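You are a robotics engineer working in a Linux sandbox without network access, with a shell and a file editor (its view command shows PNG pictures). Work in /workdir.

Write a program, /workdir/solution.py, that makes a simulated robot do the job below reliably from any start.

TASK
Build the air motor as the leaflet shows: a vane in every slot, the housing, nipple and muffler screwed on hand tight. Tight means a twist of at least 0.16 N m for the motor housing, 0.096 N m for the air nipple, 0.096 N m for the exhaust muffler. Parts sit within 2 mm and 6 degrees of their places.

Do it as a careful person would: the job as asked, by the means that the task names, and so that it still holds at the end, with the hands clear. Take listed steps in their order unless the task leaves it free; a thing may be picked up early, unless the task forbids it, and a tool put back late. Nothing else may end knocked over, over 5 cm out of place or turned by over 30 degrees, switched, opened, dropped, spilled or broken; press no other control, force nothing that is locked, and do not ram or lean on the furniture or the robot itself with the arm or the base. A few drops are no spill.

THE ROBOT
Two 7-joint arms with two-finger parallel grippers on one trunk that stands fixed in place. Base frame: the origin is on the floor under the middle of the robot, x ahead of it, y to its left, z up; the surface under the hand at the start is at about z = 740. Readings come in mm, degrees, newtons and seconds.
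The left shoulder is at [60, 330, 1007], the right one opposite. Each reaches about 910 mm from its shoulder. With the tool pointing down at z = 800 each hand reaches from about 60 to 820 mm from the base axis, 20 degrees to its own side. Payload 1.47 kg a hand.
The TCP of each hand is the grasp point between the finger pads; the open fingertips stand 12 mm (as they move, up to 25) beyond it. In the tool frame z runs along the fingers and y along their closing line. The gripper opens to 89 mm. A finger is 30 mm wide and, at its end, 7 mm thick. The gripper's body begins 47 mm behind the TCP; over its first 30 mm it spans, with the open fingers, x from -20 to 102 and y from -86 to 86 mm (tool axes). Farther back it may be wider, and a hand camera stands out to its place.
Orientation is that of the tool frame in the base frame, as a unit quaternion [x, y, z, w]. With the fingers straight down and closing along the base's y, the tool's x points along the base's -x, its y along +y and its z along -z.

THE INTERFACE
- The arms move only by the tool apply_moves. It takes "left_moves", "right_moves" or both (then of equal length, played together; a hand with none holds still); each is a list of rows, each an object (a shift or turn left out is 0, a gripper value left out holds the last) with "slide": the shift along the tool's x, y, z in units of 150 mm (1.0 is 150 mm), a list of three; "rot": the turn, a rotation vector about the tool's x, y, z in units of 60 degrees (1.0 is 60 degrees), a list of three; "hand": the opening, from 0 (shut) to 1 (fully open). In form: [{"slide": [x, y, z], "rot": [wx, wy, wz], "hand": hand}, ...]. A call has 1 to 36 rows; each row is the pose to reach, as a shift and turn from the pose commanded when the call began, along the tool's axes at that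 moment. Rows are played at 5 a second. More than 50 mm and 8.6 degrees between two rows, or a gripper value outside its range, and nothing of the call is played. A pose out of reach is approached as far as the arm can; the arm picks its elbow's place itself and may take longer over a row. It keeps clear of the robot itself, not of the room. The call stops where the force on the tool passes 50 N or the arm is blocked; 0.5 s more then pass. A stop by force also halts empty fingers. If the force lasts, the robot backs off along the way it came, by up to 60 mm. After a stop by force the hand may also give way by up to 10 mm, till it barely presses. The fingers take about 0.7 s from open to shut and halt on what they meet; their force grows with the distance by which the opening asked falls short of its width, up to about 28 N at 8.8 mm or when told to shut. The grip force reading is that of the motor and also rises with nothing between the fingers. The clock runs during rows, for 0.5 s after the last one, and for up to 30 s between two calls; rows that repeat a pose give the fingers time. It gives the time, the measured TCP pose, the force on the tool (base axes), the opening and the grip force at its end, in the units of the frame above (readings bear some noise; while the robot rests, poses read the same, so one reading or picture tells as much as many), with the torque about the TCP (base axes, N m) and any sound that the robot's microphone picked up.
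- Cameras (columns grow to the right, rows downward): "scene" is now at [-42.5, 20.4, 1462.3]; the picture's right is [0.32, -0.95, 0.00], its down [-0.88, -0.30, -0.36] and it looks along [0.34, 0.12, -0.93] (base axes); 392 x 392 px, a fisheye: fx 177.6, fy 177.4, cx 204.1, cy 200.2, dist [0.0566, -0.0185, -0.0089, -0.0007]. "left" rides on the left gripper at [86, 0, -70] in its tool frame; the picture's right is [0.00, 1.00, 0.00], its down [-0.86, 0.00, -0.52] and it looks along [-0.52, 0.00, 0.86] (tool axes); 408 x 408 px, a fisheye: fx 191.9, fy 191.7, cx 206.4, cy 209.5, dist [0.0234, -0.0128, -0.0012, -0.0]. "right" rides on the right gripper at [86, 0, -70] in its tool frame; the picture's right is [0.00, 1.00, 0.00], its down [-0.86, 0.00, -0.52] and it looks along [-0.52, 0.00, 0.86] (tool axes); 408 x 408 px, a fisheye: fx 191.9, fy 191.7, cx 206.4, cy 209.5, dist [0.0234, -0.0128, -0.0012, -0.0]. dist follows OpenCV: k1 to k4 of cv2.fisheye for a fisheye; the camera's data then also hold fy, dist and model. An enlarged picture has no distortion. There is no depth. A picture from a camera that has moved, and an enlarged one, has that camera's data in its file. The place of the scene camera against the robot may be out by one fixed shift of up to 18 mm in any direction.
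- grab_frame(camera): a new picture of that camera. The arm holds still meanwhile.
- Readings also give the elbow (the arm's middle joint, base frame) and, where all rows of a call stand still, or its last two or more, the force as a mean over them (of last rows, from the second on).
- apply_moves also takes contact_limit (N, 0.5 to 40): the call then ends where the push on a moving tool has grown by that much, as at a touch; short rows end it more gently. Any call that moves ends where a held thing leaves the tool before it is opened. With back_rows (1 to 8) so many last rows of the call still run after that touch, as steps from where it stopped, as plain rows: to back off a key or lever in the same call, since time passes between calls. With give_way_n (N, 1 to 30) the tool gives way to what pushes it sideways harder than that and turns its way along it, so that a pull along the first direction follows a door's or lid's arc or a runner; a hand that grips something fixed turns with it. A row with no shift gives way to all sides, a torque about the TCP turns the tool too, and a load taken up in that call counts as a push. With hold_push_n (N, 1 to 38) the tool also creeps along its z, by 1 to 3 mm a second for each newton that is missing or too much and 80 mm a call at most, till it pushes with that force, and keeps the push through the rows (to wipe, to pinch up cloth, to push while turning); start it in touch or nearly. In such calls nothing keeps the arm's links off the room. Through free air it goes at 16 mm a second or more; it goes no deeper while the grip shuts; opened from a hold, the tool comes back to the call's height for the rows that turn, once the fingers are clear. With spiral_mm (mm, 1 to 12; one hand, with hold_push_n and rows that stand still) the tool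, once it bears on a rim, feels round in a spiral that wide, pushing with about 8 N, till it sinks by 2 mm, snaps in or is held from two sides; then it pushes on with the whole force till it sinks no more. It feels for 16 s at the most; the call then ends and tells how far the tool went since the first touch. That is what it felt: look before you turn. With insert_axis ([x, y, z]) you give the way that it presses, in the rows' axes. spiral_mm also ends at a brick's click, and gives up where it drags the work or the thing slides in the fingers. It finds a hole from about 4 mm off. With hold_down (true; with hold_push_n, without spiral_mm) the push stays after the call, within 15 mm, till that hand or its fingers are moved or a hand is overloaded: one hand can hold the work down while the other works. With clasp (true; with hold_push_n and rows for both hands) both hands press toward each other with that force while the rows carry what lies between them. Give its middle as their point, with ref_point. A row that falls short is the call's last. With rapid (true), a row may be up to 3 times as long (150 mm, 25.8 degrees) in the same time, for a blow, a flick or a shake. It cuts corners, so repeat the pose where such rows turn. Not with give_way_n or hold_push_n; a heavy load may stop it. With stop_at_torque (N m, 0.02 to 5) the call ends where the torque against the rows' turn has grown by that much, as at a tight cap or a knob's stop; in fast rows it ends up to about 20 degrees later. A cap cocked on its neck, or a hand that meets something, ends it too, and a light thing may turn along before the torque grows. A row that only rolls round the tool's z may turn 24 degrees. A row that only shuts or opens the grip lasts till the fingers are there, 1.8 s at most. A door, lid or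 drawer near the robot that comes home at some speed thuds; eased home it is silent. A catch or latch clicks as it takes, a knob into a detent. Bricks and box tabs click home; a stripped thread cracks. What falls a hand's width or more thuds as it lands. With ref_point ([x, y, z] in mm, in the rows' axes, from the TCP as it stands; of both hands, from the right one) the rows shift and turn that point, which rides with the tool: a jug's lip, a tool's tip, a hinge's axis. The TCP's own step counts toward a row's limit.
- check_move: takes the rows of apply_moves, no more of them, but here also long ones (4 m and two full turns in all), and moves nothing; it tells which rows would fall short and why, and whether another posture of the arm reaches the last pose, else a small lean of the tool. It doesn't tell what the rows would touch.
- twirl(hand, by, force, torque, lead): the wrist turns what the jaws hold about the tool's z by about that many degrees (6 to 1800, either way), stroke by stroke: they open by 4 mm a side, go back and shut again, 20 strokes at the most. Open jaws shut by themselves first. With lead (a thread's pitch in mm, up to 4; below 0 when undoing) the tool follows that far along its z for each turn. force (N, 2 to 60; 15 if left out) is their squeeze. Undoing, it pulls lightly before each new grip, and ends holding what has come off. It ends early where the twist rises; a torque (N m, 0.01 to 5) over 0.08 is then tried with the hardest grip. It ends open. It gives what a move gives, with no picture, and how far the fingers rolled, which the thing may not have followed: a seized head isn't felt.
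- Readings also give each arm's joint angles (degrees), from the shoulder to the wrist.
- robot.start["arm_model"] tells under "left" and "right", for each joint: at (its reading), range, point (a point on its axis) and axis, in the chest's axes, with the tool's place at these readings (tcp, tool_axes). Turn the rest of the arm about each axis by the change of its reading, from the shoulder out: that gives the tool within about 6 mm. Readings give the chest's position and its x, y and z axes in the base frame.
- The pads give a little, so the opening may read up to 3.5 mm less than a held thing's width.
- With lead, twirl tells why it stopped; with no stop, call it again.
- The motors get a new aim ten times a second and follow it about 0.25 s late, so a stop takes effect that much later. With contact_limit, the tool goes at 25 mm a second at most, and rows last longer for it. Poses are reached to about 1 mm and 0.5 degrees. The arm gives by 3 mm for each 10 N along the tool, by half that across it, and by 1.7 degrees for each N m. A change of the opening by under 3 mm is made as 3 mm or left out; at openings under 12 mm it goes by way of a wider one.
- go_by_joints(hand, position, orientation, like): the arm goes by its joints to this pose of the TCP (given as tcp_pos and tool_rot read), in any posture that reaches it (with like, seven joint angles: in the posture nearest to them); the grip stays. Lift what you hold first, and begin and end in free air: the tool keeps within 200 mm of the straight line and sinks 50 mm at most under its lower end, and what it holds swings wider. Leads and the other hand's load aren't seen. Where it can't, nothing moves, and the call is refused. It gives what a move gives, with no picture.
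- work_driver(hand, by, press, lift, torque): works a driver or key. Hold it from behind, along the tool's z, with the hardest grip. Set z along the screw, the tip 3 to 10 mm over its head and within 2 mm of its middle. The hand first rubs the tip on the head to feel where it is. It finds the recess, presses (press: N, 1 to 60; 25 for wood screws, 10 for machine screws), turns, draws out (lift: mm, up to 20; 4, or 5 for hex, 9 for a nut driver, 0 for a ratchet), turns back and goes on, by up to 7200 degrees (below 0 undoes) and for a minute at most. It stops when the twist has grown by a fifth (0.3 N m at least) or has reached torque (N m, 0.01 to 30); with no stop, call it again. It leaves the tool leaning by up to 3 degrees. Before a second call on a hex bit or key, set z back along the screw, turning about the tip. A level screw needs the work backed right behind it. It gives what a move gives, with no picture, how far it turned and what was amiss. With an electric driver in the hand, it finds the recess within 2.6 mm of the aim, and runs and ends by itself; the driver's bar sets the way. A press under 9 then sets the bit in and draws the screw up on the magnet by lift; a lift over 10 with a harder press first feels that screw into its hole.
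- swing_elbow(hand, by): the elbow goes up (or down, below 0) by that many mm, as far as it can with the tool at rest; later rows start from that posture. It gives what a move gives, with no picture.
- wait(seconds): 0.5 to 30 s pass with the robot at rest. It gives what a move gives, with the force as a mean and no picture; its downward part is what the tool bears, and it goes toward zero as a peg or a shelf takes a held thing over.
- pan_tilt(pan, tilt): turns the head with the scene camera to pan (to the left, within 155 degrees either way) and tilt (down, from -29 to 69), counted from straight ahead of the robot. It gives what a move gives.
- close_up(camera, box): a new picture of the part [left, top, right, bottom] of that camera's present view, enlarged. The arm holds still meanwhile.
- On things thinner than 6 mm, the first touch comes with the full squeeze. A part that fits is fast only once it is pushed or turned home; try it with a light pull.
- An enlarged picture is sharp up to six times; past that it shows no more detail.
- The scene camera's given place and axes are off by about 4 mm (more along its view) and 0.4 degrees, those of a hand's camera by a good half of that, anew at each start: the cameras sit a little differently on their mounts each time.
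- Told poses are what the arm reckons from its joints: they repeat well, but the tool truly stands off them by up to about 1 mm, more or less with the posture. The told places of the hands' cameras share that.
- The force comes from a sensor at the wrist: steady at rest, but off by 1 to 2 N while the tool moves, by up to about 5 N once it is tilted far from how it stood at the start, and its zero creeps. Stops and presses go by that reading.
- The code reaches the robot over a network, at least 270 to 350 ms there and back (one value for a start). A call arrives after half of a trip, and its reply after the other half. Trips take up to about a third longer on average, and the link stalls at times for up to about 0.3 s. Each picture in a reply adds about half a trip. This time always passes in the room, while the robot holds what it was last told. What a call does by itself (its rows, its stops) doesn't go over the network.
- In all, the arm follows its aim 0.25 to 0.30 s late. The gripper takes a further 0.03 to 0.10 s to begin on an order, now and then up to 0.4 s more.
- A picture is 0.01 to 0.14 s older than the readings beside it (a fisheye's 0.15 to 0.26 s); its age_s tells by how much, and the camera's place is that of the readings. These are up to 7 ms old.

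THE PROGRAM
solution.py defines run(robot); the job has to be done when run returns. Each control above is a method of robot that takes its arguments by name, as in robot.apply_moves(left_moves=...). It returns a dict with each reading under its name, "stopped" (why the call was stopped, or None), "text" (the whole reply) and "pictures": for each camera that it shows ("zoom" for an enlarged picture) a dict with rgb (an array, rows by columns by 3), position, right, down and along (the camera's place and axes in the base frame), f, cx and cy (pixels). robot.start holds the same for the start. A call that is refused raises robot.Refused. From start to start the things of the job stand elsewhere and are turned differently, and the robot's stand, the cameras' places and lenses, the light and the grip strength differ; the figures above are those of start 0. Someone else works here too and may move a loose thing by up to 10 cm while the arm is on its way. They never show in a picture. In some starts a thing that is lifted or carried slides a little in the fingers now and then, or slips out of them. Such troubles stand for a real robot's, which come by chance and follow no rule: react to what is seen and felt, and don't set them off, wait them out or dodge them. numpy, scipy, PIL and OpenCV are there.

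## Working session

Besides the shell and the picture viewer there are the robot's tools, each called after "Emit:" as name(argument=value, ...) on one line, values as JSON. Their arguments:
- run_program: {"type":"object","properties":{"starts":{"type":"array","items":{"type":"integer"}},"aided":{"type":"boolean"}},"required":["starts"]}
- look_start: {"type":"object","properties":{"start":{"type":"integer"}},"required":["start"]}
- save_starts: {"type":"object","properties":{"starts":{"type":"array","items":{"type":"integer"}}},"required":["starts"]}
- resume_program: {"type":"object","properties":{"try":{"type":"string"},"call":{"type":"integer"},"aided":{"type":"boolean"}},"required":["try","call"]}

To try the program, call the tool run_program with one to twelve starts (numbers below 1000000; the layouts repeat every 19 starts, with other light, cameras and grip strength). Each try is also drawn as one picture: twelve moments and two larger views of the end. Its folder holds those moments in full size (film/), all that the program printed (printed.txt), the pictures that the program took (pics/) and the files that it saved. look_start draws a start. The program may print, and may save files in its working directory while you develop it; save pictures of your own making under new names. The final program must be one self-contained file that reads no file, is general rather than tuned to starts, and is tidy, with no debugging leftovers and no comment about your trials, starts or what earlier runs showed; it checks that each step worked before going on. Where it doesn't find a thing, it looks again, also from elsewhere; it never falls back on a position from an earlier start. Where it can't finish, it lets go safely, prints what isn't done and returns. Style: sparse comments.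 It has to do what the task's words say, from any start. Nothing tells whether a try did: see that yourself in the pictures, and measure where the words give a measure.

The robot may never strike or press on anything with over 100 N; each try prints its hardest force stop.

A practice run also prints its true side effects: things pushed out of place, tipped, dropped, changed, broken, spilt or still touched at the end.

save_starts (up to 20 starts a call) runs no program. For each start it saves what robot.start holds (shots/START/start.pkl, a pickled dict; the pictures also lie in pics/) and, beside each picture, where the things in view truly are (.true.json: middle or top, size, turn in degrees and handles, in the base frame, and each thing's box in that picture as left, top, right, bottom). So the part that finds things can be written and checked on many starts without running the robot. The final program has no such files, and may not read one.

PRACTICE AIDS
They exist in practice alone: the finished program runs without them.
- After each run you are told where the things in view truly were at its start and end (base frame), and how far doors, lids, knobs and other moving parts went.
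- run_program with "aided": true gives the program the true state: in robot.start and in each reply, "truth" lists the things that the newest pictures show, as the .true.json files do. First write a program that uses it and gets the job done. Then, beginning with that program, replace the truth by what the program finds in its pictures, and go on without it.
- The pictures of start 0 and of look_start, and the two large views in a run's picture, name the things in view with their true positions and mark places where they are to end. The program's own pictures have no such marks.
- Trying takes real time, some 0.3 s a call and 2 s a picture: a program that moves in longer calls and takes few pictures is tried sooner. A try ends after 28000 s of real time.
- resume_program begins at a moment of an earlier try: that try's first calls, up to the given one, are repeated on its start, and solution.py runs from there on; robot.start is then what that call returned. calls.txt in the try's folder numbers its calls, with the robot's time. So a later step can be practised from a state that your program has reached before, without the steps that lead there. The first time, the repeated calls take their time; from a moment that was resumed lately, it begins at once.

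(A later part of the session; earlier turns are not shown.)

View /workdir/runs/002_start1/pics/000_scene.png

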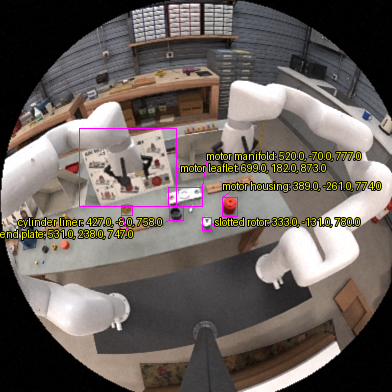

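```bash
cd /workdir; cat > layouts.py <<'E'
import json,glob,pickle
def truth(s):
    T={}
    for f in glob.glob(f'shots/{s}/pics/*.true.json'):
        for t in json.load(open(f))['things']:
            T[(t['name'],tuple(t['centre']))]=t
    return sorted(T.values(),key=lambda t:(t['name'],t['centre']))
if __name__=='__main__':
  for s in range(19):
    d=pickle.load(open(f'shots/{s}/start.pkl','rb'))
    print('==',s,d['left_tcp_pos'],d['right_tcp_pos'],d['head pan, tilt'],d['chest position'])
    for t in truth(s):
        print('  ',t['name'],t['centre'],t['size'],t['yaw'],t['tilt'],t['foot_top_z'],{k:v for k,v in t.items() if k not in('name','centre','size','yaw','tilt','foot_top_z','box')} or '')
E
python3 layouts.py
```

```text
== 0 [443.6, 132.6, 1030.0] [431.0, -168.9, 1051.0] [18.9, 68.8] [0.0, 0.0, 1007.0]
   air nipple [545.0, -195.0, 748.0] [20.0, 17.0, 44.0] 137.0 90 [740.0, 757.0] 
   cylinder liner [516.0, 429.0, 758.0] [58.0, 58.0, 36.0] -164.0 0 [740.0, 776.0] 
   end plate [765.0, 365.0, 747.0] [58.0, 58.0, 14.0] 85.0 0 [740.0, 754.0] 
   exhaust muffler [571.0, -130.0, 748.0] [20.0, 17.0, 42.0] -61.0 96 [738.0, 759.0] 
   motor bearing [680.0, -289.0, 768.0] [26.0, 26.0, 8.0] -90.0 0 [764.0, 772.0] 
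   motor bearing [680.0, -233.0, 768.0] [26.0, 26.0, 8.0] -90.0 0 [764.0, 772.0] 
   motor housing [468.0, -106.0, 774.0] [65.0, 65.0, 69.0] 153.0 0 [740.0, 809.0] 
   motor manifold [670.0, -20.0, 777.0] [164.0, 66.0, 75.0] -90.0 0 [740.0, 815.0] 
   rotor vane [560.0, 135.0, 762.0] [10.0, 3.0, 36.0] 0.0 0 [744.0, 779.0] 
   rotor vane [560.0, 171.0, 762.0] [10.0, 3.0, 36.0] 0.0 0 [744.0, 779.0] 
   rotor vane [560.0, 207.0, 762.0] [10.0, 3.0, 36.0] 0.0 0 [744.0, 779.0] 
   rotor vane [560.0, 243.0, 762.0] [10.0, 3.0, 36.0] 0.0 0 [744.0, 779.0] 
   rotor vane [560.0, 279.0, 762.0] [10.0, 3.0, 36.0] 0.0 0 [744.0, 779.0] 
   rotor vane [560.0, 315.0, 762.0] [10.0, 3.0, 36.0] 0.0 0 [744.0, 779.0] 
   slotted rotor [559.0, -49.0, 780.0] [40.0, 40.0, 79.0] -48.0 0 [740.0, 820.0] 
== 1 [449.1, 110.1, 1022.5] [420.9, -258.4, 1038.1] [-16.1, 55.1] [-0.1, 0.1, 1007.0]
   air nipple [436.0, -85.0, 748.0] [20.0, 17.0, 44.0] 57.0 90 [740.0, 757.0] 
   cylinder liner [427.0, -8.0, 758.0] [58.0, 58.0, 36.0] 149.0 0 [740.0, 776.0] 
   end plate [531.0, 238.0, 747.0] [58.0, 58.0, 14.0] 132.0 0 [740.0, 754.0] 
   exhaust muffler [484.0, -347.0, 748.0] [20.0, 17.0, 42.0] 143.0 96 [738.0, 759.0] 
   motor bearing [530.0, -339.0, 768.0] [26.0, 26.0, 8.0] -90.0 0 [764.0, 772.0] 
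   motor bearing [530.0, -283.0, 768.0] [26.0, 26.0, 8.0] -90.0 0 [764.0, 772.0] 
   motor housing [389.0, -261.0, 774.0] [65.0, 65.0, 69.0] -3.0 0 [740.0, 809.0] 
   motor leaflet [699.0, 182.0, 873.0] [420.0, 193.0, 265.0] -87.0 0 [740.0, 1005.0] 
   motor manifold [520.0, -70.0, 777.0] [164.0, 66.0, 75.0] -90.0 0 [740.0, 815.0] 
   rotor vane [410.0, 85.0, 762.0] [10.0, 3.0, 36.0] 0.0 0 [744.0, 779.0] 
   rotor vane [410.0, 121.0, 762.0] [10.0, 3.0, 36.0] 0.0 0 [744.0, 779.0] 
   rotor vane [410.0, 157.0, 762.0] [10.0, 3.0, 36.0] 0.0 0 [744.0, 779.0] 
   rotor vane [410.0, 193.0, 762.0] [10.0, 3.0, 36.0] 0.0 0 [744.0, 779.0] 
   rotor vane [410.0, 229.0, 762.0] [10.0, 3.0, 36.0] 0.0 0 [744.0, 779.0] 
   rotor vane [410.0, 265.0, 762.0] [10.0, 3.0, 36.0] 0.0 0 [744.0, 779.0] 
   slotted rotor [333.0, -131.0, 780.0] [40.0, 40.0, 79.0] 38.0 0 [740.0, 820.0] 
== 2 [420.1, 194.6, 1043.4] [406.4, -219.8, 1074.9] [-2.4, 51.8] [-0.2, -0.1, 1007.0]
   air nipple [582.0, -253.0, 748.0] [20.0, 17.0, 44.0] -35.0 90 [740.0, 757.0] 
   cylinder liner [431.0, 308.0, 758.0] [58.0, 58.0, 36.0] 63.0 0 [740.0, 776.0] 
   end plate [619.0, 297.0, 747.0] [58.0, 58.0, 14.0] 34.0 0 [740.0, 754.0] 
   exhaust muffler [486.0, -225.0, 748.0] [20.0, 17.0, 42.0] -12.0 96 [738.0, 759.0] 
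   motor bearing [630.0, -289.0, 768.0] [26.0, 26.0, 8.0] -90.0 0 [764.0, 772.0] 
   motor bearing [630.0, -233.0, 768.0] [26.0, 26.0, 8.0] -90.0 0 [764.0, 772.0] 
   motor housing [473.0, -138.0, 774.0] [65.0, 65.0, 69.0] 133.0 0 [740.0, 809.0] 
   motor manifold [620.0, -20.0, 777.0] [164.0, 66.0, 75.0] -90.0 0 [740.0, 815.0] 
   rotor vane [510.0, 135.0, 762.0] [10.0, 3.0, 36.0] 0.0 0 [744.0, 779.0] 
   rotor vane [510.0, 171.0, 762.0] [10.0, 3.0, 36.0] 0.0 0 [744.0, 779.0] 
   rotor vane [510.0, 207.0, 762.0] [10.0, 3.0, 36.0] 0.0 0 [744.0, 779.0] 
   rotor vane [510.0, 243.0, 762.0] [10.0, 3.0, 36.0] 0.0 0 [744.0, 779.0] 
   rotor vane [510.0, 279.0, 762.0] [10.0, 3.0, 36.0] 0.0 0 [744.0, 779.0] 
   rotor vane [510.0, 315.0, 762.0] [10.0, 3.0, 36.0] 0.0 0 [744.0, 779.0] 
   slotted rotor [442.0, 25.0, 780.0] [40.0, 40.0, 79.0] 180.0 0 [740.0, 820.0] 
== 3 [364.0, 142.8, 1082.9] [399.1, -234.4, 1087.9] [10.3, 59.8] [0.2, 0.2, 1007.1]
   air nipple [755.0, -181.0, 750.0] [20.0, 17.0, 44.0] -97.0 90 [738.0, 761.0] 
   cylinder liner [626.0, -14.0, 758.0] [58.0, 58.0, 36.0] -176.0 0 [740.0, 776.0] 
   end plate [758.0, 258.0, 747.0] [58.0, 58.0, 14.0] 46.0 0 [740.0, 754.0] 
   exhaust muffler [631.0, -191.0, 748.0] [20.0, 17.0, 42.0] 71.0 96 [738.0, 759.0] 
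   motor bearing [730.0, -339.0, 768.0] [26.0, 26.0, 8.0] -90.0 0 [764.0, 772.0] 
   motor bearing [730.0, -283.0, 768.0] [26.0, 26.0, 8.0] -90.0 0 [764.0, 772.0] 
   motor housing [528.0, -198.0, 774.0] [65.0, 65.0, 69.0] -121.0 0 [740.0, 809.0] 
   rotor vane [610.0, 265.0, 762.0] [10.0, 3.0, 36.0] 0.0 0 [744.0, 779.0] 
   slotted rotor [536.0, -60.0, 780.0] [40.0, 40.0, 79.0] -59.0 0 [740.0, 820.0] 
== 4 [364.8, 284.9, 1092.8] [449.3, -110.0, 1004.7] [12.8, 54.5] [-0.0, -0.1, 1007.1]
   air nipple [397.0, -305.0, 748.0] [20.0, 17.0, 44.0] 28.0 90 [740.0, 757.0] 
   cylinder liner [557.0, 321.0, 758.0] [58.0, 58.0, 36.0] -62.0 0 [740.0, 776.0] 
   end plate [382.0, 450.0, 747.0] [58.0, 58.0, 14.0] -101.0 0 [740.0, 754.0] 
   exhaust muffler [427.0, 1.0, 748.0] [20.0, 17.0, 42.0] -96.0 96 [738.0, 759.0] 
   fuse leaflet [776.0, -90.0, 873.0] [420.0, 193.0, 265.0] 90.0 0 [740.0, 1005.0] 
   motor bearing [580.0, -139.0, 768.0] [26.0, 26.0, 8.0] -90.0 0 [764.0, 772.0] 
   motor bearing [580.0, -83.0, 768.0] [26.0, 26.0, 8.0] -90.0 0 [764.0, 772.0] 
   motor housing [469.0, -142.0, 774.0] [65.0, 65.0, 69.0] 86.0 0 [740.0, 809.0] 
   motor manifold [570.0, 130.0, 777.0] [164.0, 66.0, 75.0] -90.0 0 [740.0, 815.0] 
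   rotor vane [460.0, 285.0, 762.0] [10.0, 3.0, 36.0] 0.0 0 [744.0, 779.0] 
   rotor vane [460.0, 321.0, 762.0] [10.0, 3.0, 36.0] 0.0 0 [744.0, 779.0] 
   rotor vane [460.0, 357.0, 762.0] [10.0, 3.0, 36.0] 0.0 0 [744.0, 779.0] 
   rotor vane [460.0, 393.0, 762.0] [10.0, 3.0, 36.0] 0.0 0 [744.0, 779.0] 
   rotor vane [460.0, 429.0, 762.0] [10.0, 3.0, 36.0] 0.0 0 [744.0, 779.0] 
   rotor vane [460.0, 465.0, 762.0] [10.0, 3.0, 36.0] 0.0 0 [744.0, 779.0] 
   slotted rotor [474.0, 108.0, 780.0] [40.0, 40.0, 79.0] 149.0 0 [740.0, 820.0] 
== 5 [360.4, 290.4, 1092.5] [449.8, -107.9, 1031.0] [5.0, 50.2] [-0.1, -0.2, 1006.8]
   air nipple [410.0, -141.0, 748.0] [20.0, 17.0, 44.0] 177.0 90 [740.0, 757.0] 
   cylinder liner [575.0, 322.0, 758.0] [58.0, 58.0, 36.0] 114.0 0 [740.0, 776.0] 
   end plate [461.0, 195.0, 747.0] [58.0, 58.0, 14.0] -152.0 0 [740.0, 754.0] 
   exhaust muffler [488.0, -83.0, 748.0] [20.0, 17.0, 42.0] 1.0 96 [738.0, 759.0] 
   fuse leaflet [776.0, -90.0, 873.0] [420.0, 193.0, 265.0] 90.0 0 [740.0, 1005.0] 
   motor bearing [580.0, -139.0, 768.0] [26.0, 26.0, 8.0] -90.0 0 [764.0, 772.0] 
   motor bearing [580.0, -83.0, 768.0] [26.0, 26.0, 8.0] -90.0 0 [764.0, 772.0] 
   motor housing [424.0, -8.0, 774.0] [65.0, 65.0, 69.0] -172.0 0 [740.0, 809.0] 
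   motor manifold [570.0, 130.0, 777.0] [164.0, 66.0, 75.0] -90.0 0 [740.0, 815.0] 
   rotor vane [460.0, 285.0, 762.0] [10.0, 3.0, 36.0] 0.0 0 [744.0, 779.0] 
   rotor vane [460.0, 321.0, 762.0] [10.0, 3.0, 36.0] 0.0 0 [744.0, 779.0] 
   rotor vane [460.0, 357.0, 762.0] [10.0, 3.0, 36.0] 0.0 0 [744.0, 779.0] 
   rotor vane [460.0, 393.0, 762.0] [10.0, 3.0, 36.0] 0.0 0 [744.0, 779.0] 
   rotor vane [460.0, 429.0, 762.0] [10.0, 3.0, 36.0] 0.0 0 [744.0, 779.0] 
   rotor vane [460.0, 465.0, 762.0] [10.0, 3.0, 36.0] 0.0 0 [744.0, 779.0] 
   slotted rotor [456.0, 78.0, 780.0] [40.0, 40.0, 79.0] -16.0 0 [740.0, 820.0] 
== 6 [460.4, 229.5, 1015.9] [412.9, -209.0, 1084.6] [-2.1, 60.3] [-0.1, 0.2, 1007.1]
   air nipple [485.0, -38.0, 748.0] [20.0, 17.0, 44.0] -92.0 90 [740.0, 757.0] 
   cylinder liner [376.0, 255.0, 758.0] [58.0, 58.0, 36.0] 8.0 0 [740.0, 776.0] 
   end plate [608.0, 179.0, 747.0] [58.0, 58.0, 14.0] 160.0 0 [740.0, 754.0] 
   exhaust muffler [490.0, -262.0, 748.0] [20.0, 17.0, 42.0] -165.0 96 [738.0, 759.0] 
   motor bearing [580.0, -239.0, 768.0] [26.0, 26.0, 8.0] -90.0 0 [764.0, 772.0] 
   motor bearing [580.0, -183.0, 768.0] [26.0, 26.0, 8.0] -90.0 0 [764.0, 772.0] 
   motor housing [443.0, 43.0, 774.0] [65.0, 65.0, 69.0] 91.0 0 [740.0, 809.0] 
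   motor leaflet [815.0, 274.0, 873.0] [420.0, 193.0, 265.0] -106.0 0 [740.0, 1005.0] 
   motor manifold [570.0, 30.0, 777.0] [164.0, 66.0, 75.0] -90.0 0 [740.0, 815.0] 
   rotor vane [460.0, 185.0, 762.0] [10.0, 3.0, 36.0] 0.0 0 [744.0, 779.0] 
   rotor vane [460.0, 221.0, 762.0] [10.0, 3.0, 36.0] 0.0 0 [744.0, 779.0] 
   rotor vane [460.0, 257.0, 762.0] [10.0, 3.0, 36.0] 0.0 0 [744.0, 779.0] 
   rotor vane [460.0, 293.0, 762.0] [10.0, 3.0, 36.0] 0.0 0 [744.0, 779.0] 
   rotor vane [460.0, 329.0, 762.0] [10.0, 3.0, 36.0] 0.0 0 [744.0, 779.0] 
   rotor vane [460.0, 365.0, 762.0] [10.0, 3.0, 36.0] 0.0 0 [744.0, 779.0] 
   slotted rotor [493.0, -354.0, 780.0] [40.0, 40.0, 79.0] 168.0 0 [740.0, 820.0] 
== 7 [455.7, 325.8, 1013.8] [444.8, -129.7, 1060.2] [7.5, 62.6] [0.0, 0.1, 1006.8]
   air nipple [520.0, 54.0, 748.0] [20.0, 17.0, 44.0] -61.0 90 [740.0, 757.0] 
   cylinder liner [484.0, 209.0, 758.0] [58.0, 58.0, 36.0] 22.0 0 [740.0, 776.0] 
   end plate [608.0, 387.0, 747.0] [58.0, 58.0, 14.0] 147.0 0 [740.0, 754.0] 
   exhaust muffler [424.0, 110.0, 748.0] [20.0, 17.0, 42.0] -148.0 96 [738.0, 759.0] 
   motor bearing [630.0, -139.0, 768.0] [26.0, 26.0, 8.0] -90.0 0 [764.0, 772.0] 
   motor bearing [630.0, -83.0, 768.0] [26.0, 26.0, 8.0] -90.0 0 [764.0, 772.0] 
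   motor housing [520.0, -19.0, 774.0] [65.0, 65.0, 69.0] -11.0 0 [740.0, 809.0] 
   motor leaflet [860.0, 348.0, 873.0] [420.0, 193.0, 265.0] -92.0 0 [740.0, 1005.0] 
   motor manifold [620.0, 130.0, 777.0] [164.0, 66.0, 75.0] -90.0 0 [740.0, 815.0] 
   rotor vane [510.0, 285.0, 762.0] [10.0, 3.0, 36.0] 0.0 0 [744.0, 779.0] 
   rotor vane [510.0, 321.0, 762.0] [10.0, 3.0, 36.0] 0.0 0 [744.0, 779.0] 
   rotor vane [510.0, 357.0, 762.0] [10.0, 3.0, 36.0] 0.0 0 [744.0, 779.0] 
   rotor vane [510.0, 393.0, 762.0] [10.0, 3.0, 36.0] 0.0 0 [744.0, 779.0] 
   rotor vane [510.0, 429.0, 762.0] [10.0, 3.0, 36.0] 0.0 0 [744.0, 779.0] 
   rotor vane [510.0, 465.0, 762.0] [10.0, 3.0, 36.0] 0.0 0 [744.0, 779.0] 
   slotted rotor [520.0, -127.0, 780.0] [40.0, 40.0, 79.0] -143.0 0 [740.0, 820.0] 
== 8 [441.7, 139.7, 995.2] [496.3, -291.9, 995.4] [15.4, 39.2] [-0.1, -0.0, 1007.1]
   air nipple [358.0, -123.0, 748.0] [20.0, 17.0, 44.0] -52.0 90 [740.0, 757.0] 
   cylinder liner [400.0, 82.0, 758.0] [58.0, 58.0, 36.0] 161.0 0 [740.0, 776.0] 
   end plate [524.0, 392.0, 747.0] [58.0, 58.0, 14.0] -101.0 0 [740.0, 754.0] 
   exhaust muffler [414.0, -228.0, 748.0] [20.0, 17.0, 42.0] -55.0 96 [738.0, 759.0] 
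   fuse leaflet [726.0, -190.0, 873.0] [420.0, 193.0, 265.0] 90.0 0 [740.0, 1005.0] 
   motor bearing [530.0, -239.0, 768.0] [26.0, 26.0, 8.0] -90.0 0 [764.0, 772.0] 
   motor bearing [530.0, -183.0, 768.0] [26.0, 26.0, 8.0] -90.0 0 [764.0, 772.0] 
   motor housing [357.0, -31.0, 774.0] [65.0, 65.0, 69.0] -127.0 0 [740.0, 809.0] 
   motor manifold [520.0, 30.0, 777.0] [164.0, 66.0, 75.0] -90.0 0 [740.0, 815.0] 
   rotor vane [410.0, 185.0, 762.0] [10.0, 3.0, 36.0] 0.0 0 [744.0, 779.0] 
   rotor vane [410.0, 221.0, 762.0] [10.0, 3.0, 36.0] 0.0 0 [744.0, 779.0] 
   rotor vane [410.0, 257.0, 762.0] [10.0, 3.0, 36.0] 0.0 0 [744.0, 779.0] 
   rotor vane [410.0, 293.0, 762.0] [10.0, 3.0, 36.0] 0.0 0 [744.0, 779.0] 
   rotor vane [410.0, 329.0, 762.0] [10.0, 3.0, 36.0] 0.0 0 [744.0, 779.0] 
   rotor vane [410.0, 365.0, 762.0] [10.0, 3.0, 36.0] 0.0 0 [744.0, 779.0] 
   slotted rotor [463.0, -401.0, 780.0] [40.0, 40.0, 79.0] -23.0 0 [740.0, 820.0] 
== 9 [448.9, 112.0, 1016.1] [380.7, -263.2, 1092.9] [-8.1, 44.4] [0.1, -0.1, 1007.0]
   air nipple [538.0, -305.0, 748.0] [20.0, 17.0, 44.0] -164.0 90 [740.0, 757.0] 
   cylinder liner [443.0, -133.0, 758.0] [58.0, 58.0, 36.0] 24.0 0 [740.0, 776.0] 
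   end plate [585.0, 191.0, 747.0] [58.0, 58.0, 14.0] -4.0 0 [740.0, 754.0] 
   exhaust muffler [680.0, -346.0, 748.0] [20.0, 17.0, 42.0] -125.0 96 [738.0, 759.0] 
   motor bearing [630.0, -339.0, 768.0] [26.0, 26.0, 8.0] -90.0 0 [764.0, 772.0] 
   motor bearing [630.0, -283.0, 768.0] [26.0, 26.0, 8.0] -90.0 0 [764.0, 772.0] 
   motor housing [492.0, -434.0, 774.0] [65.0, 65.0, 69.0] -136.0 0 [740.0, 809.0] 
   motor manifold [620.0, -70.0, 777.0] [164.0, 66.0, 75.0] -90.0 0 [740.0, 815.0] 
   rotor vane [510.0, 121.0, 762.0] [10.0, 3.0, 36.0] 0.0 0 [744.0, 779.0] 
   rotor vane [510.0, 157.0, 762.0] [10.0, 3.0, 36.0] 0.0 0 [744.0, 779.0] 
   rotor vane [510.0, 193.0, 762.0] [10.0, 3.0, 36.0] 0.0 0 [744.0, 779.0] 
   rotor vane [510.0, 229.0, 762.0] [10.0, 3.0, 36.0] 0.0 0 [744.0, 779.0] 
   rotor vane [510.0, 265.0, 762.0] [10.0, 3.0, 36.0] 0.0 0 [744.0, 779.0] 
   slotted rotor [528.0, -15.0, 780.0] [40.0, 40.0, 79.0] -84.0 0 [740.0, 820.0] 
== 10 [357.9, 159.2, 1089.2] [429.9, -171.2, 1067.1] [14.4, 56.5] [0.0, -0.1, 1007.0]
   air nipple [603.0, -123.0, 748.0] [20.0, 17.0, 44.0] -63.0 90 [740.0, 757.0] 
   cylinder liner [572.0, 70.0, 758.0] [58.0, 58.0, 36.0] 46.0 0 [740.0, 776.0] 
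   end plate [483.0, 190.0, 747.0] [58.0, 58.0, 14.0] -170.0 0 [740.0, 754.0] 
   exhaust muffler [581.0, -35.0, 748.0] [20.0, 17.0, 42.0] -51.0 96 [738.0, 759.0] 
   motor bearing [680.0, -139.0, 768.0] [26.0, 26.0, 8.0] -90.0 0 [764.0, 772.0] 
   motor bearing [680.0, -83.0, 768.0] [26.0, 26.0, 8.0] -90.0 0 [764.0, 772.0] 
   motor housing [492.0, -141.0, 774.0] [65.0, 65.0, 69.0] -80.0 0 [740.0, 809.0] 
   rotor vane [560.0, 285.0, 762.0] [10.0, 3.0, 36.0] 0.0 0 [744.0, 779.0] 
   rotor vane [560.0, 321.0, 762.0] [10.0, 3.0, 36.0] 0.0 0 [744.0, 779.0] 
   rotor vane [560.0, 357.0, 762.0] [10.0, 3.0, 36.0] 0.0 0 [744.0, 779.0] 
   rotor vane [560.0, 393.0, 762.0] [10.0, 3.0, 36.0] 0.0 0 [744.0, 779.0] 
   rotor vane [560.0, 429.0, 762.0] [10.0, 3.0, 36.0] 0.0 0 [744.0, 779.0] 
   rotor vane [560.0, 465.0, 762.0] [10.0, 3.0, 36.0] 0.0 0 [744.0, 779.0] 
   slotted rotor [624.0, -232.0, 778.0] [40.0, 40.0, 79.0] 22.0 27 [731.0, 825.0] 
== 11 [471.5, 251.4, 1004.1] [486.1, -197.7, 988.6] [-5.1, 53.6] [-0.1, -0.1, 1007.0]
   air nipple [499.0, 30.0, 748.0] [20.0, 17.0, 44.0] -95.0 90 [740.0, 757.0] 
   cylinder liner [373.0, 310.0, 758.0] [58.0, 58.0, 36.0] -142.0 0 [740.0, 776.0] 
   end plate [631.0, 251.0, 747.0] [58.0, 58.0, 14.0] 96.0 0 [740.0, 754.0] 
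   exhaust muffler [415.0, -99.0, 748.0] [20.0, 17.0, 42.0] 32.0 96 [738.0, 759.0] 
   fuse leaflet [776.0, -140.0, 873.0] [420.0, 193.0, 265.0] 90.0 0 [740.0, 1005.0] 
   motor bearing [580.0, -189.0, 768.0] [26.0, 26.0, 8.0] -90.0 0 [764.0, 772.0] 
   motor bearing [580.0, -133.0, 768.0] [26.0, 26.0, 8.0] -90.0 0 [764.0, 772.0] 
   motor housing [409.0, 80.0, 774.0] [65.0, 65.0, 69.0] -23.0 0 [740.0, 809.0] 
   motor manifold [570.0, 80.0, 777.0] [164.0, 66.0, 75.0] -90.0 0 [740.0, 815.0] 
   rotor vane [460.0, 235.0, 762.0] [10.0, 3.0, 36.0] 0.0 0 [744.0, 779.0] 
   rotor vane [460.0, 271.0, 762.0] [10.0, 3.0, 36.0] 0.0 0 [744.0, 779.0] 
   rotor vane [460.0, 307.0, 762.0] [10.0, 3.0, 36.0] 0.0 0 [744.0, 779.0] 
   rotor vane [460.0, 343.0, 762.0] [10.0, 3.0, 36.0] 0.0 0 [744.0, 779.0] 
   rotor vane [460.0, 379.0, 762.0] [10.0, 3.0, 36.0] 0.0 0 [744.0, 779.0] 
   rotor vane [460.0, 415.0, 762.0] [10.0, 3.0, 36.0] 0.0 0 [744.0, 779.0] 
   slotted rotor [464.0, -292.0, 780.0] [40.0, 40.0, 79.0] 69.0 0 [740.0, 820.0] 
== 12 [454.0, 89.9, 1052.8] [431.7, -285.7, 1017.7] [3.1, 62.3] [0.0, 0.2, 1007.0]
   air nipple [435.0, -459.0, 748.0] [20.0, 17.0, 44.0] -67.0 90 [740.0, 757.0] 
   cylinder liner [424.0, 29.0, 758.0] [58.0, 58.0, 36.0] 91.0 0 [740.0, 776.0] 
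   end plate [382.0, 384.0, 747.0] [58.0, 58.0, 14.0] 131.0 0 [740.0, 754.0] 
   exhaust muffler [377.0, -272.0, 748.0] [20.0, 17.0, 42.0] 89.0 96 [738.0, 759.0] 
   fuse leaflet [726.0, -240.0, 873.0] [420.0, 193.0, 265.0] 90.0 0 [740.0, 1005.0] 
   motor bearing [530.0, -289.0, 768.0] [26.0, 26.0, 8.0] -90.0 0 [764.0, 772.0] 
   motor bearing [530.0, -233.0, 768.0] [26.0, 26.0, 8.0] -90.0 0 [764.0, 772.0] 
   motor housing [349.0, -372.0, 774.0] [65.0, 65.0, 69.0] 118.0 0 [740.0, 809.0] 
   motor manifold [520.0, -20.0, 777.0] [164.0, 66.0, 75.0] -90.0 0 [740.0, 815.0] 
   rotor vane [410.0, 135.0, 762.0] [10.0, 3.0, 36.0] 0.0 0 [744.0, 779.0] 
   rotor vane [410.0, 171.0, 762.0] [10.0, 3.0, 36.0] 0.0 0 [744.0, 779.0] 
   rotor vane [410.0, 207.0, 762.0] [10.0, 3.0, 36.0] 0.0 0 [744.0, 779.0] 
   rotor vane [410.0, 243.0, 762.0] [10.0, 3.0, 36.0] 0.0 0 [744.0, 779.0] 
   rotor vane [410.0, 279.0, 762.0] [10.0, 3.0, 36.0] 0.0 0 [744.0, 779.0] 
   rotor vane [410.0, 315.0, 762.0] [10.0, 3.0, 36.0] 0.0 0 [744.0, 779.0] 
   slotted rotor [414.0, -119.0, 780.0] [40.0, 40.0, 79.0] 90.0 0 [740.0, 820.0] 
== 13 [406.9, 220.5, 1032.3] [433.4, -161.8, 1030.9] [-0.9, 56.4] [0.2, -0.0, 1006.8]
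   air nipple [537.0, -193.0, 748.0] [20.0, 17.0, 44.0] -162.0 90 [740.0, 757.0] 
   cylinder liner [627.0, 205.0, 758.0] [58.0, 58.0, 36.0] -91.0 0 [740.0, 776.0] 
   end plate [615.0, 395.0, 747.0] [58.0, 58.0, 14.0] 74.0 0 [740.0, 754.0] 
   exhaust muffler [653.0, -420.0, 748.0] [20.0, 17.0, 42.0] 143.0 96 [738.0, 759.0] 
   motor bearing [630.0, -239.0, 768.0] [26.0, 26.0, 8.0] -90.0 0 [764.0, 772.0] 
   motor bearing [630.0, -183.0, 768.0] [26.0, 26.0, 8.0] -90.0 0 [764.0, 772.0] 
   motor housing [493.0, 73.0, 774.0] [65.0, 65.0, 69.0] -140.0 0 [740.0, 809.0] 
   motor manifold [620.0, 30.0, 777.0] [164.0, 66.0, 75.0] -90.0 0 [740.0, 815.0] 
   rotor vane [510.0, 185.0, 762.0] [10.0, 3.0, 36.0] 0.0 0 [744.0, 779.0] 
   rotor vane [510.0, 221.0, 762.0] [10.0, 3.0, 36.0] 0.0 0 [744.0, 779.0] 
   rotor vane [510.0, 257.0, 762.0] [10.0, 3.0, 36.0] 0.0 0 [744.0, 779.0] 
   rotor vane [510.0, 293.0, 762.0] [10.0, 3.0, 36.0] 0.0 0 [744.0, 779.0] 
   rotor vane [510.0, 329.0, 762.0] [10.0, 3.0, 36.0] 0.0 0 [744.0, 779.0] 
   rotor vane [510.0, 365.0, 762.0] [10.0, 3.0, 36.0] 0.0 0 [744.0, 779.0] 
   slotted rotor [485.0, -112.0, 780.0] [40.0, 40.0, 79.0] 2.0 0 [740.0, 820.0] 
== 14 [415.9, 201.9, 1051.7] [449.2, -111.1, 1011.2] [41.9, 68.8] [0.1, -0.1, 1007.2]
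   air nipple [381.0, -139.0, 748.0] [20.0, 17.0, 44.0] 6.0 90 [740.0, 757.0] 
   cylinder liner [330.0, 344.0, 758.0] [58.0, 58.0, 36.0] -21.0 0 [740.0, 776.0] 
   end plate [359.0, 481.0, 747.0] [58.0, 58.0, 14.0] 91.0 0 [740.0, 754.0] 
   exhaust muffler [390.0, -73.0, 748.0] [20.0, 17.0, 42.0] 122.0 96 [738.0, 759.0] 
   fuse leaflet [726.0, -140.0, 873.0] [420.0, 193.0, 265.0] 90.0 0 [740.0, 1005.0] 
   motor bearing [530.0, -189.0, 768.0] [26.0, 26.0, 8.0] -90.0 0 [764.0, 772.0] 
   motor bearing [530.0, -133.0, 768.0] [26.0, 26.0, 8.0] -90.0 0 [764.0, 772.0] 
   motor housing [382.0, 32.0, 774.0] [65.0, 65.0, 69.0] 170.0 0 [740.0, 809.0] 
   motor manifold [520.0, 80.0, 777.0] [164.0, 66.0, 75.0] -90.0 0 [740.0, 815.0] 
   rotor vane [410.0, 235.0, 762.0] [10.0, 3.0, 36.0] 0.0 0 [744.0, 779.0] 
   rotor vane [410.0, 271.0, 762.0] [10.0, 3.0, 36.0] 0.0 0 [744.0, 779.0] 
   rotor vane [410.0, 307.0, 762.0] [10.0, 3.0, 36.0] 0.0 0 [744.0, 779.0] 
   rotor vane [410.0, 343.0, 762.0] [10.0, 3.0, 36.0] 0.0 0 [744.0, 779.0] 
   rotor vane [410.0, 379.0, 762.0] [10.0, 3.0, 36.0] 0.0 0 [744.0, 779.0] 
   rotor vane [410.0, 415.0, 762.0] [10.0, 3.0, 36.0] 0.0 0 [744.0, 779.0] 
   slotted rotor [476.0, -66.0, 780.0] [40.0, 40.0, 79.0] -107.0 0 [740.0, 820.0] 
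== 15 [463.3, 178.7, 1018.8] [430.6, -168.9, 1070.2] [-0.6, 42.4] [0.1, -0.1, 1007.0]
   air nipple [566.0, -318.0, 748.0] [20.0, 17.0, 44.0] 4.0 90 [740.0, 757.0] 
   cylinder liner [569.0, 508.0, 758.0] [58.0, 58.0, 36.0] -2.0 0 [740.0, 776.0] 
   end plate [450.0, 128.0, 747.0] [58.0, 58.0, 14.0] -140.0 0 [740.0, 754.0] 
   exhaust muffler [699.0, -145.0, 748.0] [20.0, 17.0, 42.0] -3.0 96 [738.0, 759.0] 
   motor bearing [630.0, -189.0, 768.0] [26.0, 26.0, 8.0] -90.0 0 [764.0, 772.0] 
   motor bearing [630.0, -133.0, 768.0] [26.0, 26.0, 8.0] -90.0 0 [764.0, 772.0] 
   motor housing [505.0, -270.0, 774.0] [65.0, 65.0, 69.0] -179.0 0 [740.0, 809.0] 
   motor manifold [620.0, 80.0, 777.0] [164.0, 66.0, 75.0] -90.0 0 [740.0, 815.0] 
   rotor vane [510.0, 235.0, 762.0] [10.0, 3.0, 36.0] 0.0 0 [744.0, 779.0] 
   rotor vane [510.0, 271.0, 762.0] [10.0, 3.0, 36.0] 0.0 0 [744.0, 779.0] 
   rotor vane [510.0, 307.0, 762.0] [10.0, 3.0, 36.0] 0.0 0 [744.0, 779.0] 
   rotor vane [510.0, 343.0, 762.0] [10.0, 3.0, 36.0] 0.0 0 [744.0, 779.0] 
   rotor vane [510.0, 379.0, 762.0] [10.0, 3.0, 36.0] 0.0 0 [744.0, 779.0] 
   rotor vane [510.0, 415.0, 762.0] [10.0, 3.0, 36.0] 0.0 0 [744.0, 779.0] 
   slotted rotor [499.0, -6.0, 780.0] [40.0, 40.0, 79.0] -41.0 0 [740.0, 820.0] 
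== 16 [428.9, 174.1, 1038.6] [412.1, -211.6, 1086.7] [-1.4, 55.4] [0.1, -0.1, 1006.9]
   air nipple [586.0, -268.0, 748.0] [20.0, 17.0, 44.0] -33.0 90 [740.0, 757.0] 
   cylinder liner [318.0, 320.0, 758.0] [58.0, 58.0, 36.0] 69.0 0 [740.0, 776.0] 
   end plate [362.0, 153.0, 747.0] [58.0, 58.0, 14.0] 45.0 0 [740.0, 754.0] 
   exhaust muffler [549.0, -347.0, 748.0] [20.0, 17.0, 42.0] 83.0 96 [738.0, 759.0] 
   motor bearing [530.0, -189.0, 768.0] [26.0, 26.0, 8.0] -90.0 0 [764.0, 772.0] 
   motor bearing [530.0, -133.0, 768.0] [26.0, 26.0, 8.0] -90.0 0 [764.0, 772.0] 
   motor housing [436.0, -166.0, 774.0] [65.0, 65.0, 69.0] 79.0 0 [740.0, 809.0] 
   motor leaflet [707.0, 371.0, 873.0] [420.0, 193.0, 265.0] -81.0 0 [740.0, 1005.0] 
   motor manifold [520.0, 80.0, 777.0] [164.0, 66.0, 75.0] -90.0 0 [740.0, 815.0] 
   rotor vane [410.0, 235.0, 762.0] [10.0, 3.0, 36.0] 0.0 0 [744.0, 779.0] 
   rotor vane [410.0, 271.0, 762.0] [10.0, 3.0, 36.0] 0.0 0 [744.0, 779.0] 
   rotor vane [410.0, 307.0, 762.0] [10.0, 3.0, 36.0] 0.0 0 [744.0, 779.0] 
   rotor vane [410.0, 343.0, 762.0] [10.0, 3.0, 36.0] 0.0 0 [744.0, 779.0] 
   rotor vane [410.0, 379.0, 762.0] [10.0, 3.0, 36.0] 0.0 0 [744.0, 779.0] 
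   rotor vane [410.0, 415.0, 762.0] [10.0, 3.0, 36.0] 0.0 0 [744.0, 779.0] 
   slotted rotor [428.0, -270.0, 780.0] [40.0, 40.0, 79.0] -34.0 0 [740.0, 820.0] 
== 17 [377.0, 105.7, 1073.4] [497.6, -209.9, 988.1] [3.4, 46.5] [-0.1, -0.2, 1007.2]
   air nipple [503.0, -281.0, 748.0] [20.0, 17.0, 44.0] -169.0 90 [740.0, 757.0] 
   cylinder liner [402.0, 129.0, 758.0] [58.0, 58.0, 36.0] -47.0 0 [740.0, 776.0] 
   end plate [651.0, 323.0, 747.0] [58.0, 58.0, 14.0] 25.0 0 [740.0, 754.0] 
   exhaust muffler [417.0, -299.0, 748.0] [20.0, 17.0, 42.0] 52.0 96 [738.0, 759.0] 
   fuse leaflet [826.0, -240.0, 873.0] [420.0, 193.0, 265.0] 90.0 0 [740.0, 1005.0] 
   motor bearing [630.0, -289.0, 768.0] [26.0, 26.0, 8.0] -90.0 0 [764.0, 772.0] 
   motor bearing [630.0, -233.0, 768.0] [26.0, 26.0, 8.0] -90.0 0 [764.0, 772.0] 
   motor housing [515.0, -136.0, 774.0] [65.0, 65.0, 69.0] -158.0 0 [740.0, 809.0] 
   motor manifold [620.0, -20.0, 777.0] [164.0, 66.0, 75.0] -90.0 0 [740.0, 815.0] 
   rotor vane [510.0, 135.0, 762.0] [10.0, 3.0, 36.0] 0.0 0 [744.0, 779.0] 
   rotor vane [510.0, 171.0, 762.0] [10.0, 3.0, 36.0] 0.0 0 [744.0, 779.0] 
   rotor vane [510.0, 207.0, 762.0] [10.0, 3.0, 36.0] 0.0 0 [744.0, 779.0] 
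   rotor vane [510.0, 243.0, 762.0] [10.0, 3.0, 36.0] 0.0 0 [744.0, 779.0] 
   rotor vane [510.0, 279.0, 762.0] [10.0, 3.0, 36.0] 0.0 0 [744.0, 779.0] 
   rotor vane [510.0, 315.0, 762.0] [10.0, 3.0, 36.0] 0.0 0 [744.0, 779.0] 
   slotted rotor [448.0, -9.0, 780.0] [40.0, 40.0, 79.0] 164.0 0 [740.0, 820.0] 
== 18 [447.0, 205.4, 985.6] [445.8, -673.1, 1010.2] [7.7, 39.9] [0.0, -0.0, 1006.9]
   air nipple [541.0, -157.0, 748.0] [20.0, 17.0, 44.0] 110.0 90 [740.0, 757.0] 
   cylinder liner [651.0, 326.0, 758.0] [58.0, 58.0, 36.0] -3.0 0 [740.0, 776.0] 
   end plate [574.0, 106.0, 747.0] [58.0, 58.0, 14.0] -48.0 0 [740.0, 754.0] 
   exhaust muffler [692.0, -335.0, 748.0] [20.0, 17.0, 42.0] 153.0 96 [738.0, 759.0] 
   motor bearing [680.0, -189.0, 768.0] [26.0, 26.0, 8.0] -90.0 0 [764.0, 772.0] 
   motor bearing [680.0, -133.0, 768.0] [26.0, 26.0, 8.0] -90.0 0 [764.0, 772.0] 
   motor housing [555.0, -79.0, 774.0] [65.0, 65.0, 69.0] -21.0 0 [740.0, 809.0] 
   motor manifold [670.0, 80.0, 777.0] [164.0, 66.0, 75.0] -90.0 0 [740.0, 815.0] 
   rotor vane [560.0, 379.0, 762.0] [10.0, 3.0, 36.0] 0.0 0 [744.0, 779.0] 
   rotor vane [560.0, 415.0, 762.0] [10.0, 3.0, 36.0] 0.0 0 [744.0, 779.0] 
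   slotted rotor [622.0, -285.0, 780.0] [40.0, 40.0, 79.0] 60.0 0 [740.0, 820.0] 
```

```bash
cd /workdir; cat > lib0.py <<'E'
import numpy as np, cv2, math
from scipy.spatial.transform import Rotation as Rot
from PIL import Image

def unit(v):
    v=np.asarray(v,float); return v/np.linalg.norm(v)
def down(yaw=0.0, pitch=0.0):
    return (Rot.from_euler('z',yaw,degrees=True)*Rot.from_euler('y',-pitch,degrees=True)*Rot.from_quat([0,1,0,0])).as_matrix()
def project(pic,P):
    P=np.asarray(P,float)-pic['position']
    x,y,z=P@pic['right'],P@pic['down'],P@pic['along']
    if pic.get('model')=='fisheye':
        r=np.hypot(x,y)+1e-12; th=np.arctan2(r,z); k=pic['dist']
        d=th*(1+k[0]*th**2+k[1]*th**4+k[2]*th**6+k[3]*th**8)
        return np.stack([pic['cx']+pic['f']*d*x/r,pic['cy']+pic['fy']*d*y/r],-1)
    return np.stack([pic['cx']+pic['f']*x/z,pic['cy']+pic.get('fy',pic['f'])*y/z],-1)
class Bot:
    def __init__(s,robot):
        s.r=robot; s.last=robot.start
        s.cmd={h:s.meas(h) for h in('left','right')}
    def meas(s,h):
        return np.array(s.last[h+'_tcp_pos'],float),Rot.from_quat(s.last[h+'_tool_rot']).as_matrix()
    def go(s,h,p=None,R=None,hand=None,step=45,astep=8,hold=0,**kw):
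        p0,R0=s.cmd[h]
        p=p0 if p is None else np.asarray(p,float); R=R0 if R is None else R
        d=R0.T@(p-p0); w=Rot.from_matrix(R0.T@R).as_rotvec(degrees=True)
        n=max(1,math.ceil(np.linalg.norm(d)/step),math.ceil(np.linalg.norm(w)/astep))
        if n+hold>36:
            s.go(h,(p+p0)/2,R0@Rot.from_rotvec(w/2,degrees=True).as_matrix(),hand,step,astep,**kw)
            return s.go(h,p,R,hand,step,astep,hold,**kw)
        rows=[]
        for i in list(range(1,n+1))+[n]*hold:
            row={'slide':(d*i/n/150).tolist(),'rot':(w*i/n/60).tolist()}
            if hand is not None: row['hand']=hand
            rows.append(row)
        s.last=s.r.apply_moves(**{h+'_moves':rows},**kw)
        s.cmd[h]=(p,R)
        pm,Rm=s.meas(h)
        if s.last['stopped'] or np.linalg.norm(pm-p)>3:
            print('STOP',s.last['stopped'],p,pm); s.cmd[h]=(pm,Rm)
        return s.last
    def zoom(s,cam,P,half,name=None):
        pic=s.r.grab_frame(camera=cam)['pictures'][cam]
        u,v=project(pic,P)
        z=s.r.close_up(camera=cam,box=[int(u-half),int(v-half),int(u+half),int(v+half)])
        if name: Image.fromarray(z['pictures']['zoom']['rgb']).save(name+'.png')
        return z['pictures']['zoom']
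E
cat > solution.py <<'E'
import sys; sys.path.insert(0,'/workdir')
from lib0 import *
def run(robot):
    b=Bot(robot)
    r=b.go('left',[420,182,930],down(0,30))
    print(r['text']); print(r.keys(), r['pictures'].keys())
    z=b.zoom('left',[699,182,873],110,'leaf')
    print({k:v for k,v in z.items() if k!='rgb'},z['rgb'].shape)
    for i,y in enumerate((290,182,75)):
        for j,(x,zz) in enumerate(((720,930),(660,810))):
            b.zoom('left',[x,y,zz],45,f'leaf{i}{j}')
E
```

```text
(no output)
```

Emit:
run_program(starts=[1])

```text
start 1: the program ran to its end; ended at 10 s after 15 calls; force stops 0; side effects: none; picture: runs/003_start1/film.png
truly, at the start (base frame, mm): motor bearing middle [530.0, -283.0, 768.0], turned -90.0 degrees; motor bearing middle [530.0, -339.0, 768.0], turned -90.0 degrees; cylinder liner middle [427.0, -8.0, 758.0], turned 149.0 degrees; slotted rotor middle [333.0, -131.0, 780.0], turned 38.0 degrees; rotor vane middle [410.0, 265.0, 762.0], turned 0.0 degrees; rotor vane middle [410.0, 229.0, 762.0], turned 0.0 degrees; rotor vane middle [410.0, 193.0, 762.0], turned 0.0 degrees; rotor vane middle [410.0, 157.0, 762.0], turned 0.0 degrees; rotor vane middle [410.0, 121.0, 762.0], turned 0.0 degrees; rotor vane middle [410.0, 85.0, 762.0], turned 0.0 degrees; end plate middle [531.0, 238.0, 747.0], turned 132.0 degrees; motor housing middle [389.0, -261.0, 774.0], turned -3.0 degrees; air nipple middle [436.0, -85.0, 748.0], turned 57.0 degrees; exhaust muffler middle [484.0, -347.0, 748.0], turned 143.0 degrees; motor leaflet middle [699.0, 182.0, 873.0], turned -87.0 degrees; motor manifold middle [520.0, -70.0, 777.0], turned -90.0 degrees
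truly, at the end (base frame, mm): motor bearing middle [530.0, -283.0, 768.0], turned -90.0 degrees; motor bearing middle [530.0, -339.0, 768.0], turned -90.0 degrees; cylinder liner middle [427.0, -8.0, 758.0], turned 149.0 degrees; slotted rotor middle [333.0, -131.0, 780.0], turned 38.0 degrees; rotor vane middle [410.0, 265.0, 762.0], turned 0.0 degrees; rotor vane middle [410.0, 229.0, 762.0], turned 0.0 degrees; rotor vane middle [410.0, 193.0, 762.0], turned 0.0 degrees; rotor vane middle [410.0, 157.0, 762.0], turned 0.0 degrees; rotor vane middle [410.0, 121.0, 762.0], turned 0.0 degrees; rotor vane middle [410.0, 85.0, 762.0], turned 0.0 degrees; end plate middle [531.0, 238.0, 747.0], turned 132.0 degrees; motor housing middle [389.0, -261.0, 774.0], turned -3.0 degrees; air nipple middle [436.0, -85.0, 748.0], turned 57.0 degrees; exhaust muffler middle [484.0, -347.0, 748.0], turned 143.0 degrees; motor leaflet middle [699.0, 182.0, 873.0], turned -87.0 degrees; motor manifold middle [520.0, -70.0, 777.0], turned -90.0 degrees
t: 1.6
left_tcp_pos: [420.0, 182.3, 930.7]
left_tool_rot: [-0.003, 0.965, -0.001, 0.261]
left_ft_force: [0.5, -0.3, 0.1]
left_ft_torque: [0.03, 0.08, 0.01]
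left_opening: 89.0
left_grasp_force: 0.1
left_joint angles: [17.5, -28.9, 7.9, 160.8, -23.5, 22.0, -134.6]
left_elbow: [-33.9, 352.0, 1289.0]
right_tcp_pos: [420.9, -258.4, 1038.1]
right_tool_rot: [0.001, 1.0, 0.0, 0.0]
right_ft_force: [0.2, 0.1, 0.0]
right_ft_torque: [-0.01, 0.02, 0.01]
right_opening: 89.0
right_grasp_force: 0.1
right_joint angles: [88.1, -47.8, -53.9, 123.8, -36.8, 89.3, -134.0]
right_elbow: [96.1, -528.0, 1227.0]
left joints allow a turn about the tool's z of: [60.0, -360.0]
chest position: [-0.1, 0.1, 1007.0]
chest axes: [[1.0, 0.0, 0.0], [0.0, 1.0, 0.0], [0.0, 0.0, 1.0]]
head pan, tilt: [-16.1, 55.1]
dict_keys(['stopped', 'text', 't', 'left_tcp_pos', 'left_tool_rot', 'left_ft_force', 'left_ft_torque', 'left_opening', 'left_grasp_force', 'left_joint angles', 'left_elbow', 'right_tcp_pos', 'right_tool_rot', 'right_ft_force', 'right_ft_torque', 'right_opening', 'right_grasp_force', 'right_joint angles', 'right_elbow', "left joints allow a turn about the tool's z of", 'chest position', 'chest axes', 'head pan, tilt', 'pictures']) dict_keys([])
{'position': array([310.2, 182.9, 949.8]), 'right': array([-6.4e-03,  1.0e+00, -7.0e-04]), 'down': array([0.4801, 0.0037, 0.8772]), 'along': array([ 0.8772,  0.0052, -0.4801]), 'f': 219.0, 'cx': 210.2, 'cy': 80.0, 'age_s': 0.206} (408, 408, 3)
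```

```bash
cd /workdir; ls -R runs/003_start1 | head -70; cat runs/003_start1/calls.txt; cd runs/003_start1; python3 -c "
from PIL import Image
import glob
f=glob.glob('**/leaf*.png',recursive=True); print(f)
"
```

```text
runs/003_start1:
calls.txt
film
film.png
leaf.png
leaf00.png
leaf01.png
leaf10.png
leaf11.png
leaf20.png
leaf21.png
pics
printed.txt
solution.py

runs/003_start1/film:
00_0s.png
01_0s.png
02_0s.png
03_5s.png
04_5s.png
05_5s.png
06_5s.png
07_5s.png
08_5s.png
09_10s.png
10_10s.png
11_10s.png

runs/003_start1/pics:
000_left.json
000_left.png
000_right.json
000_right.png
000_scene.json
000_scene.png
002_left.json
002_left.png
003_zoom.json
003_zoom.png
004_left.json
004_left.png
005_zoom.json
005_zoom.png
006_left.json
006_left.png
007_zoom.json
007_zoom.png
008_left.json
008_left.png
010_zoom.json
010_zoom.png
011_left.json
011_left.png
012_zoom.json
012_zoom.png
013_left.json
013_left.png
014_zoom.json
014_zoom.png
015_left.json
015_left.png
016_zoom.json
016_zoom.png
1 1.6 s apply_moves
2 1.9 s grab_frame
3 2.4 s close_up
4 3.1 s grab_frame
5 3.7 s close_up
6 4.3 s grab_frame
7 4.8 s close_up
8 5.4 s grab_frame
9 6.0 s close_up
10 6.6 s grab_frame
11 7.1 s close_up
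12 7.8 s grab_frame
13 8.3 s close_up
14 9.0 s grab_frame
15 9.5 s close_up
['leaf00.png', 'leaf.png', 'leaf20.png', 'leaf11.png', 'leaf10.png', 'leaf01.png', 'leaf21.png']
```

View /workdir/runs/003_start1/film.png

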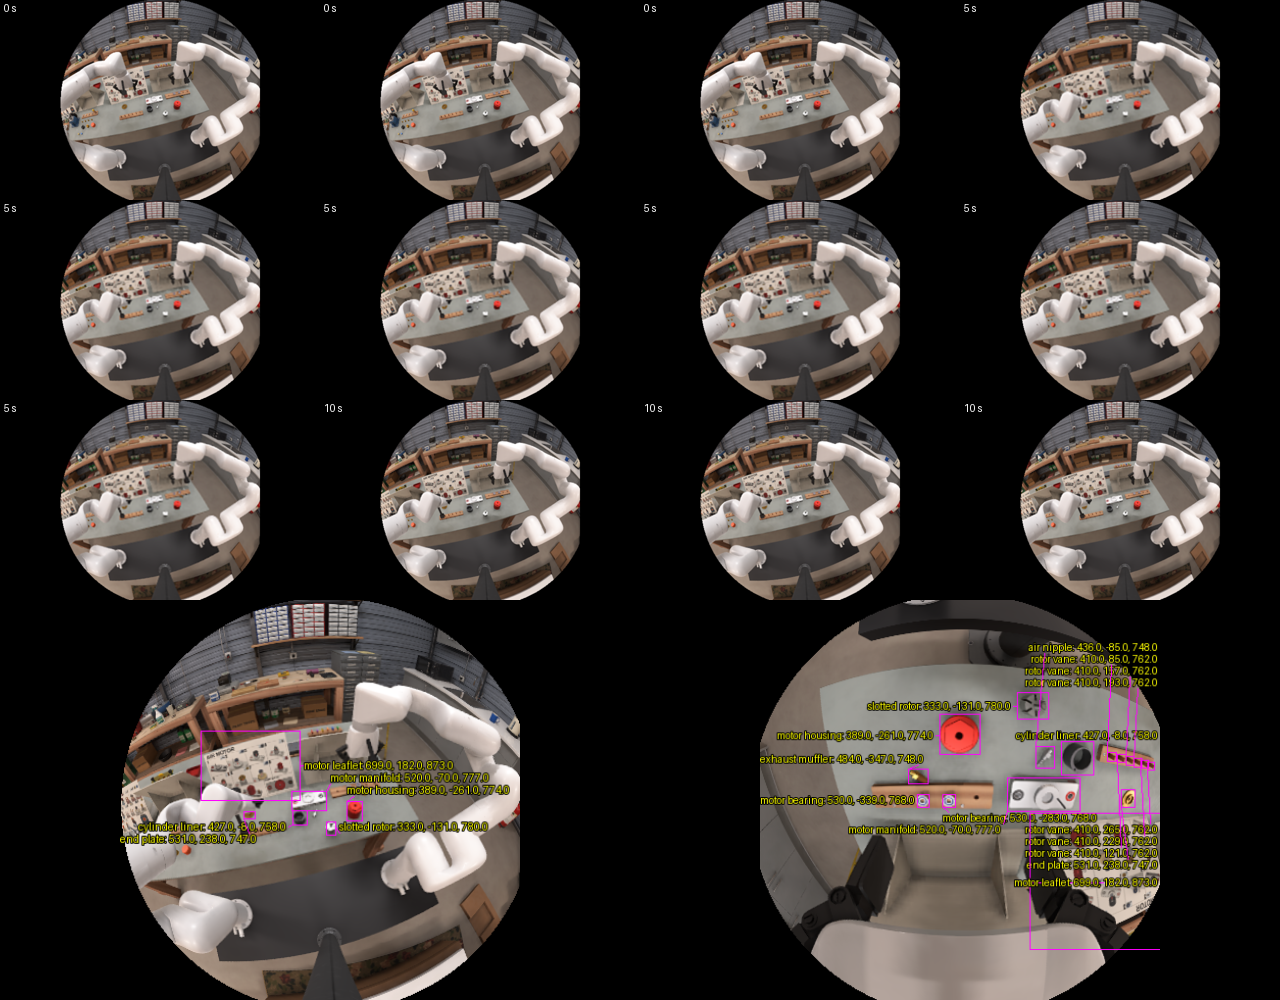

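```bash
cd /workdir/runs/003_start1; python3 -c "
from PIL import Image
W=Image.new('RGB',(408*4,816))
W.paste(Image.open('leaf.png').rotate(180),(408*3,0))
W.paste(Image.open('pics/002_left.png').rotate(180),(408*3,408))
for i in range(3):
  for j in range(2):
    W.paste(Image.open(f'leaf{i}{j}.png').rotate(180),(408*i,408*j))
W.save('/workdir/pics/v.png')
"
```

```text
(no output)
```

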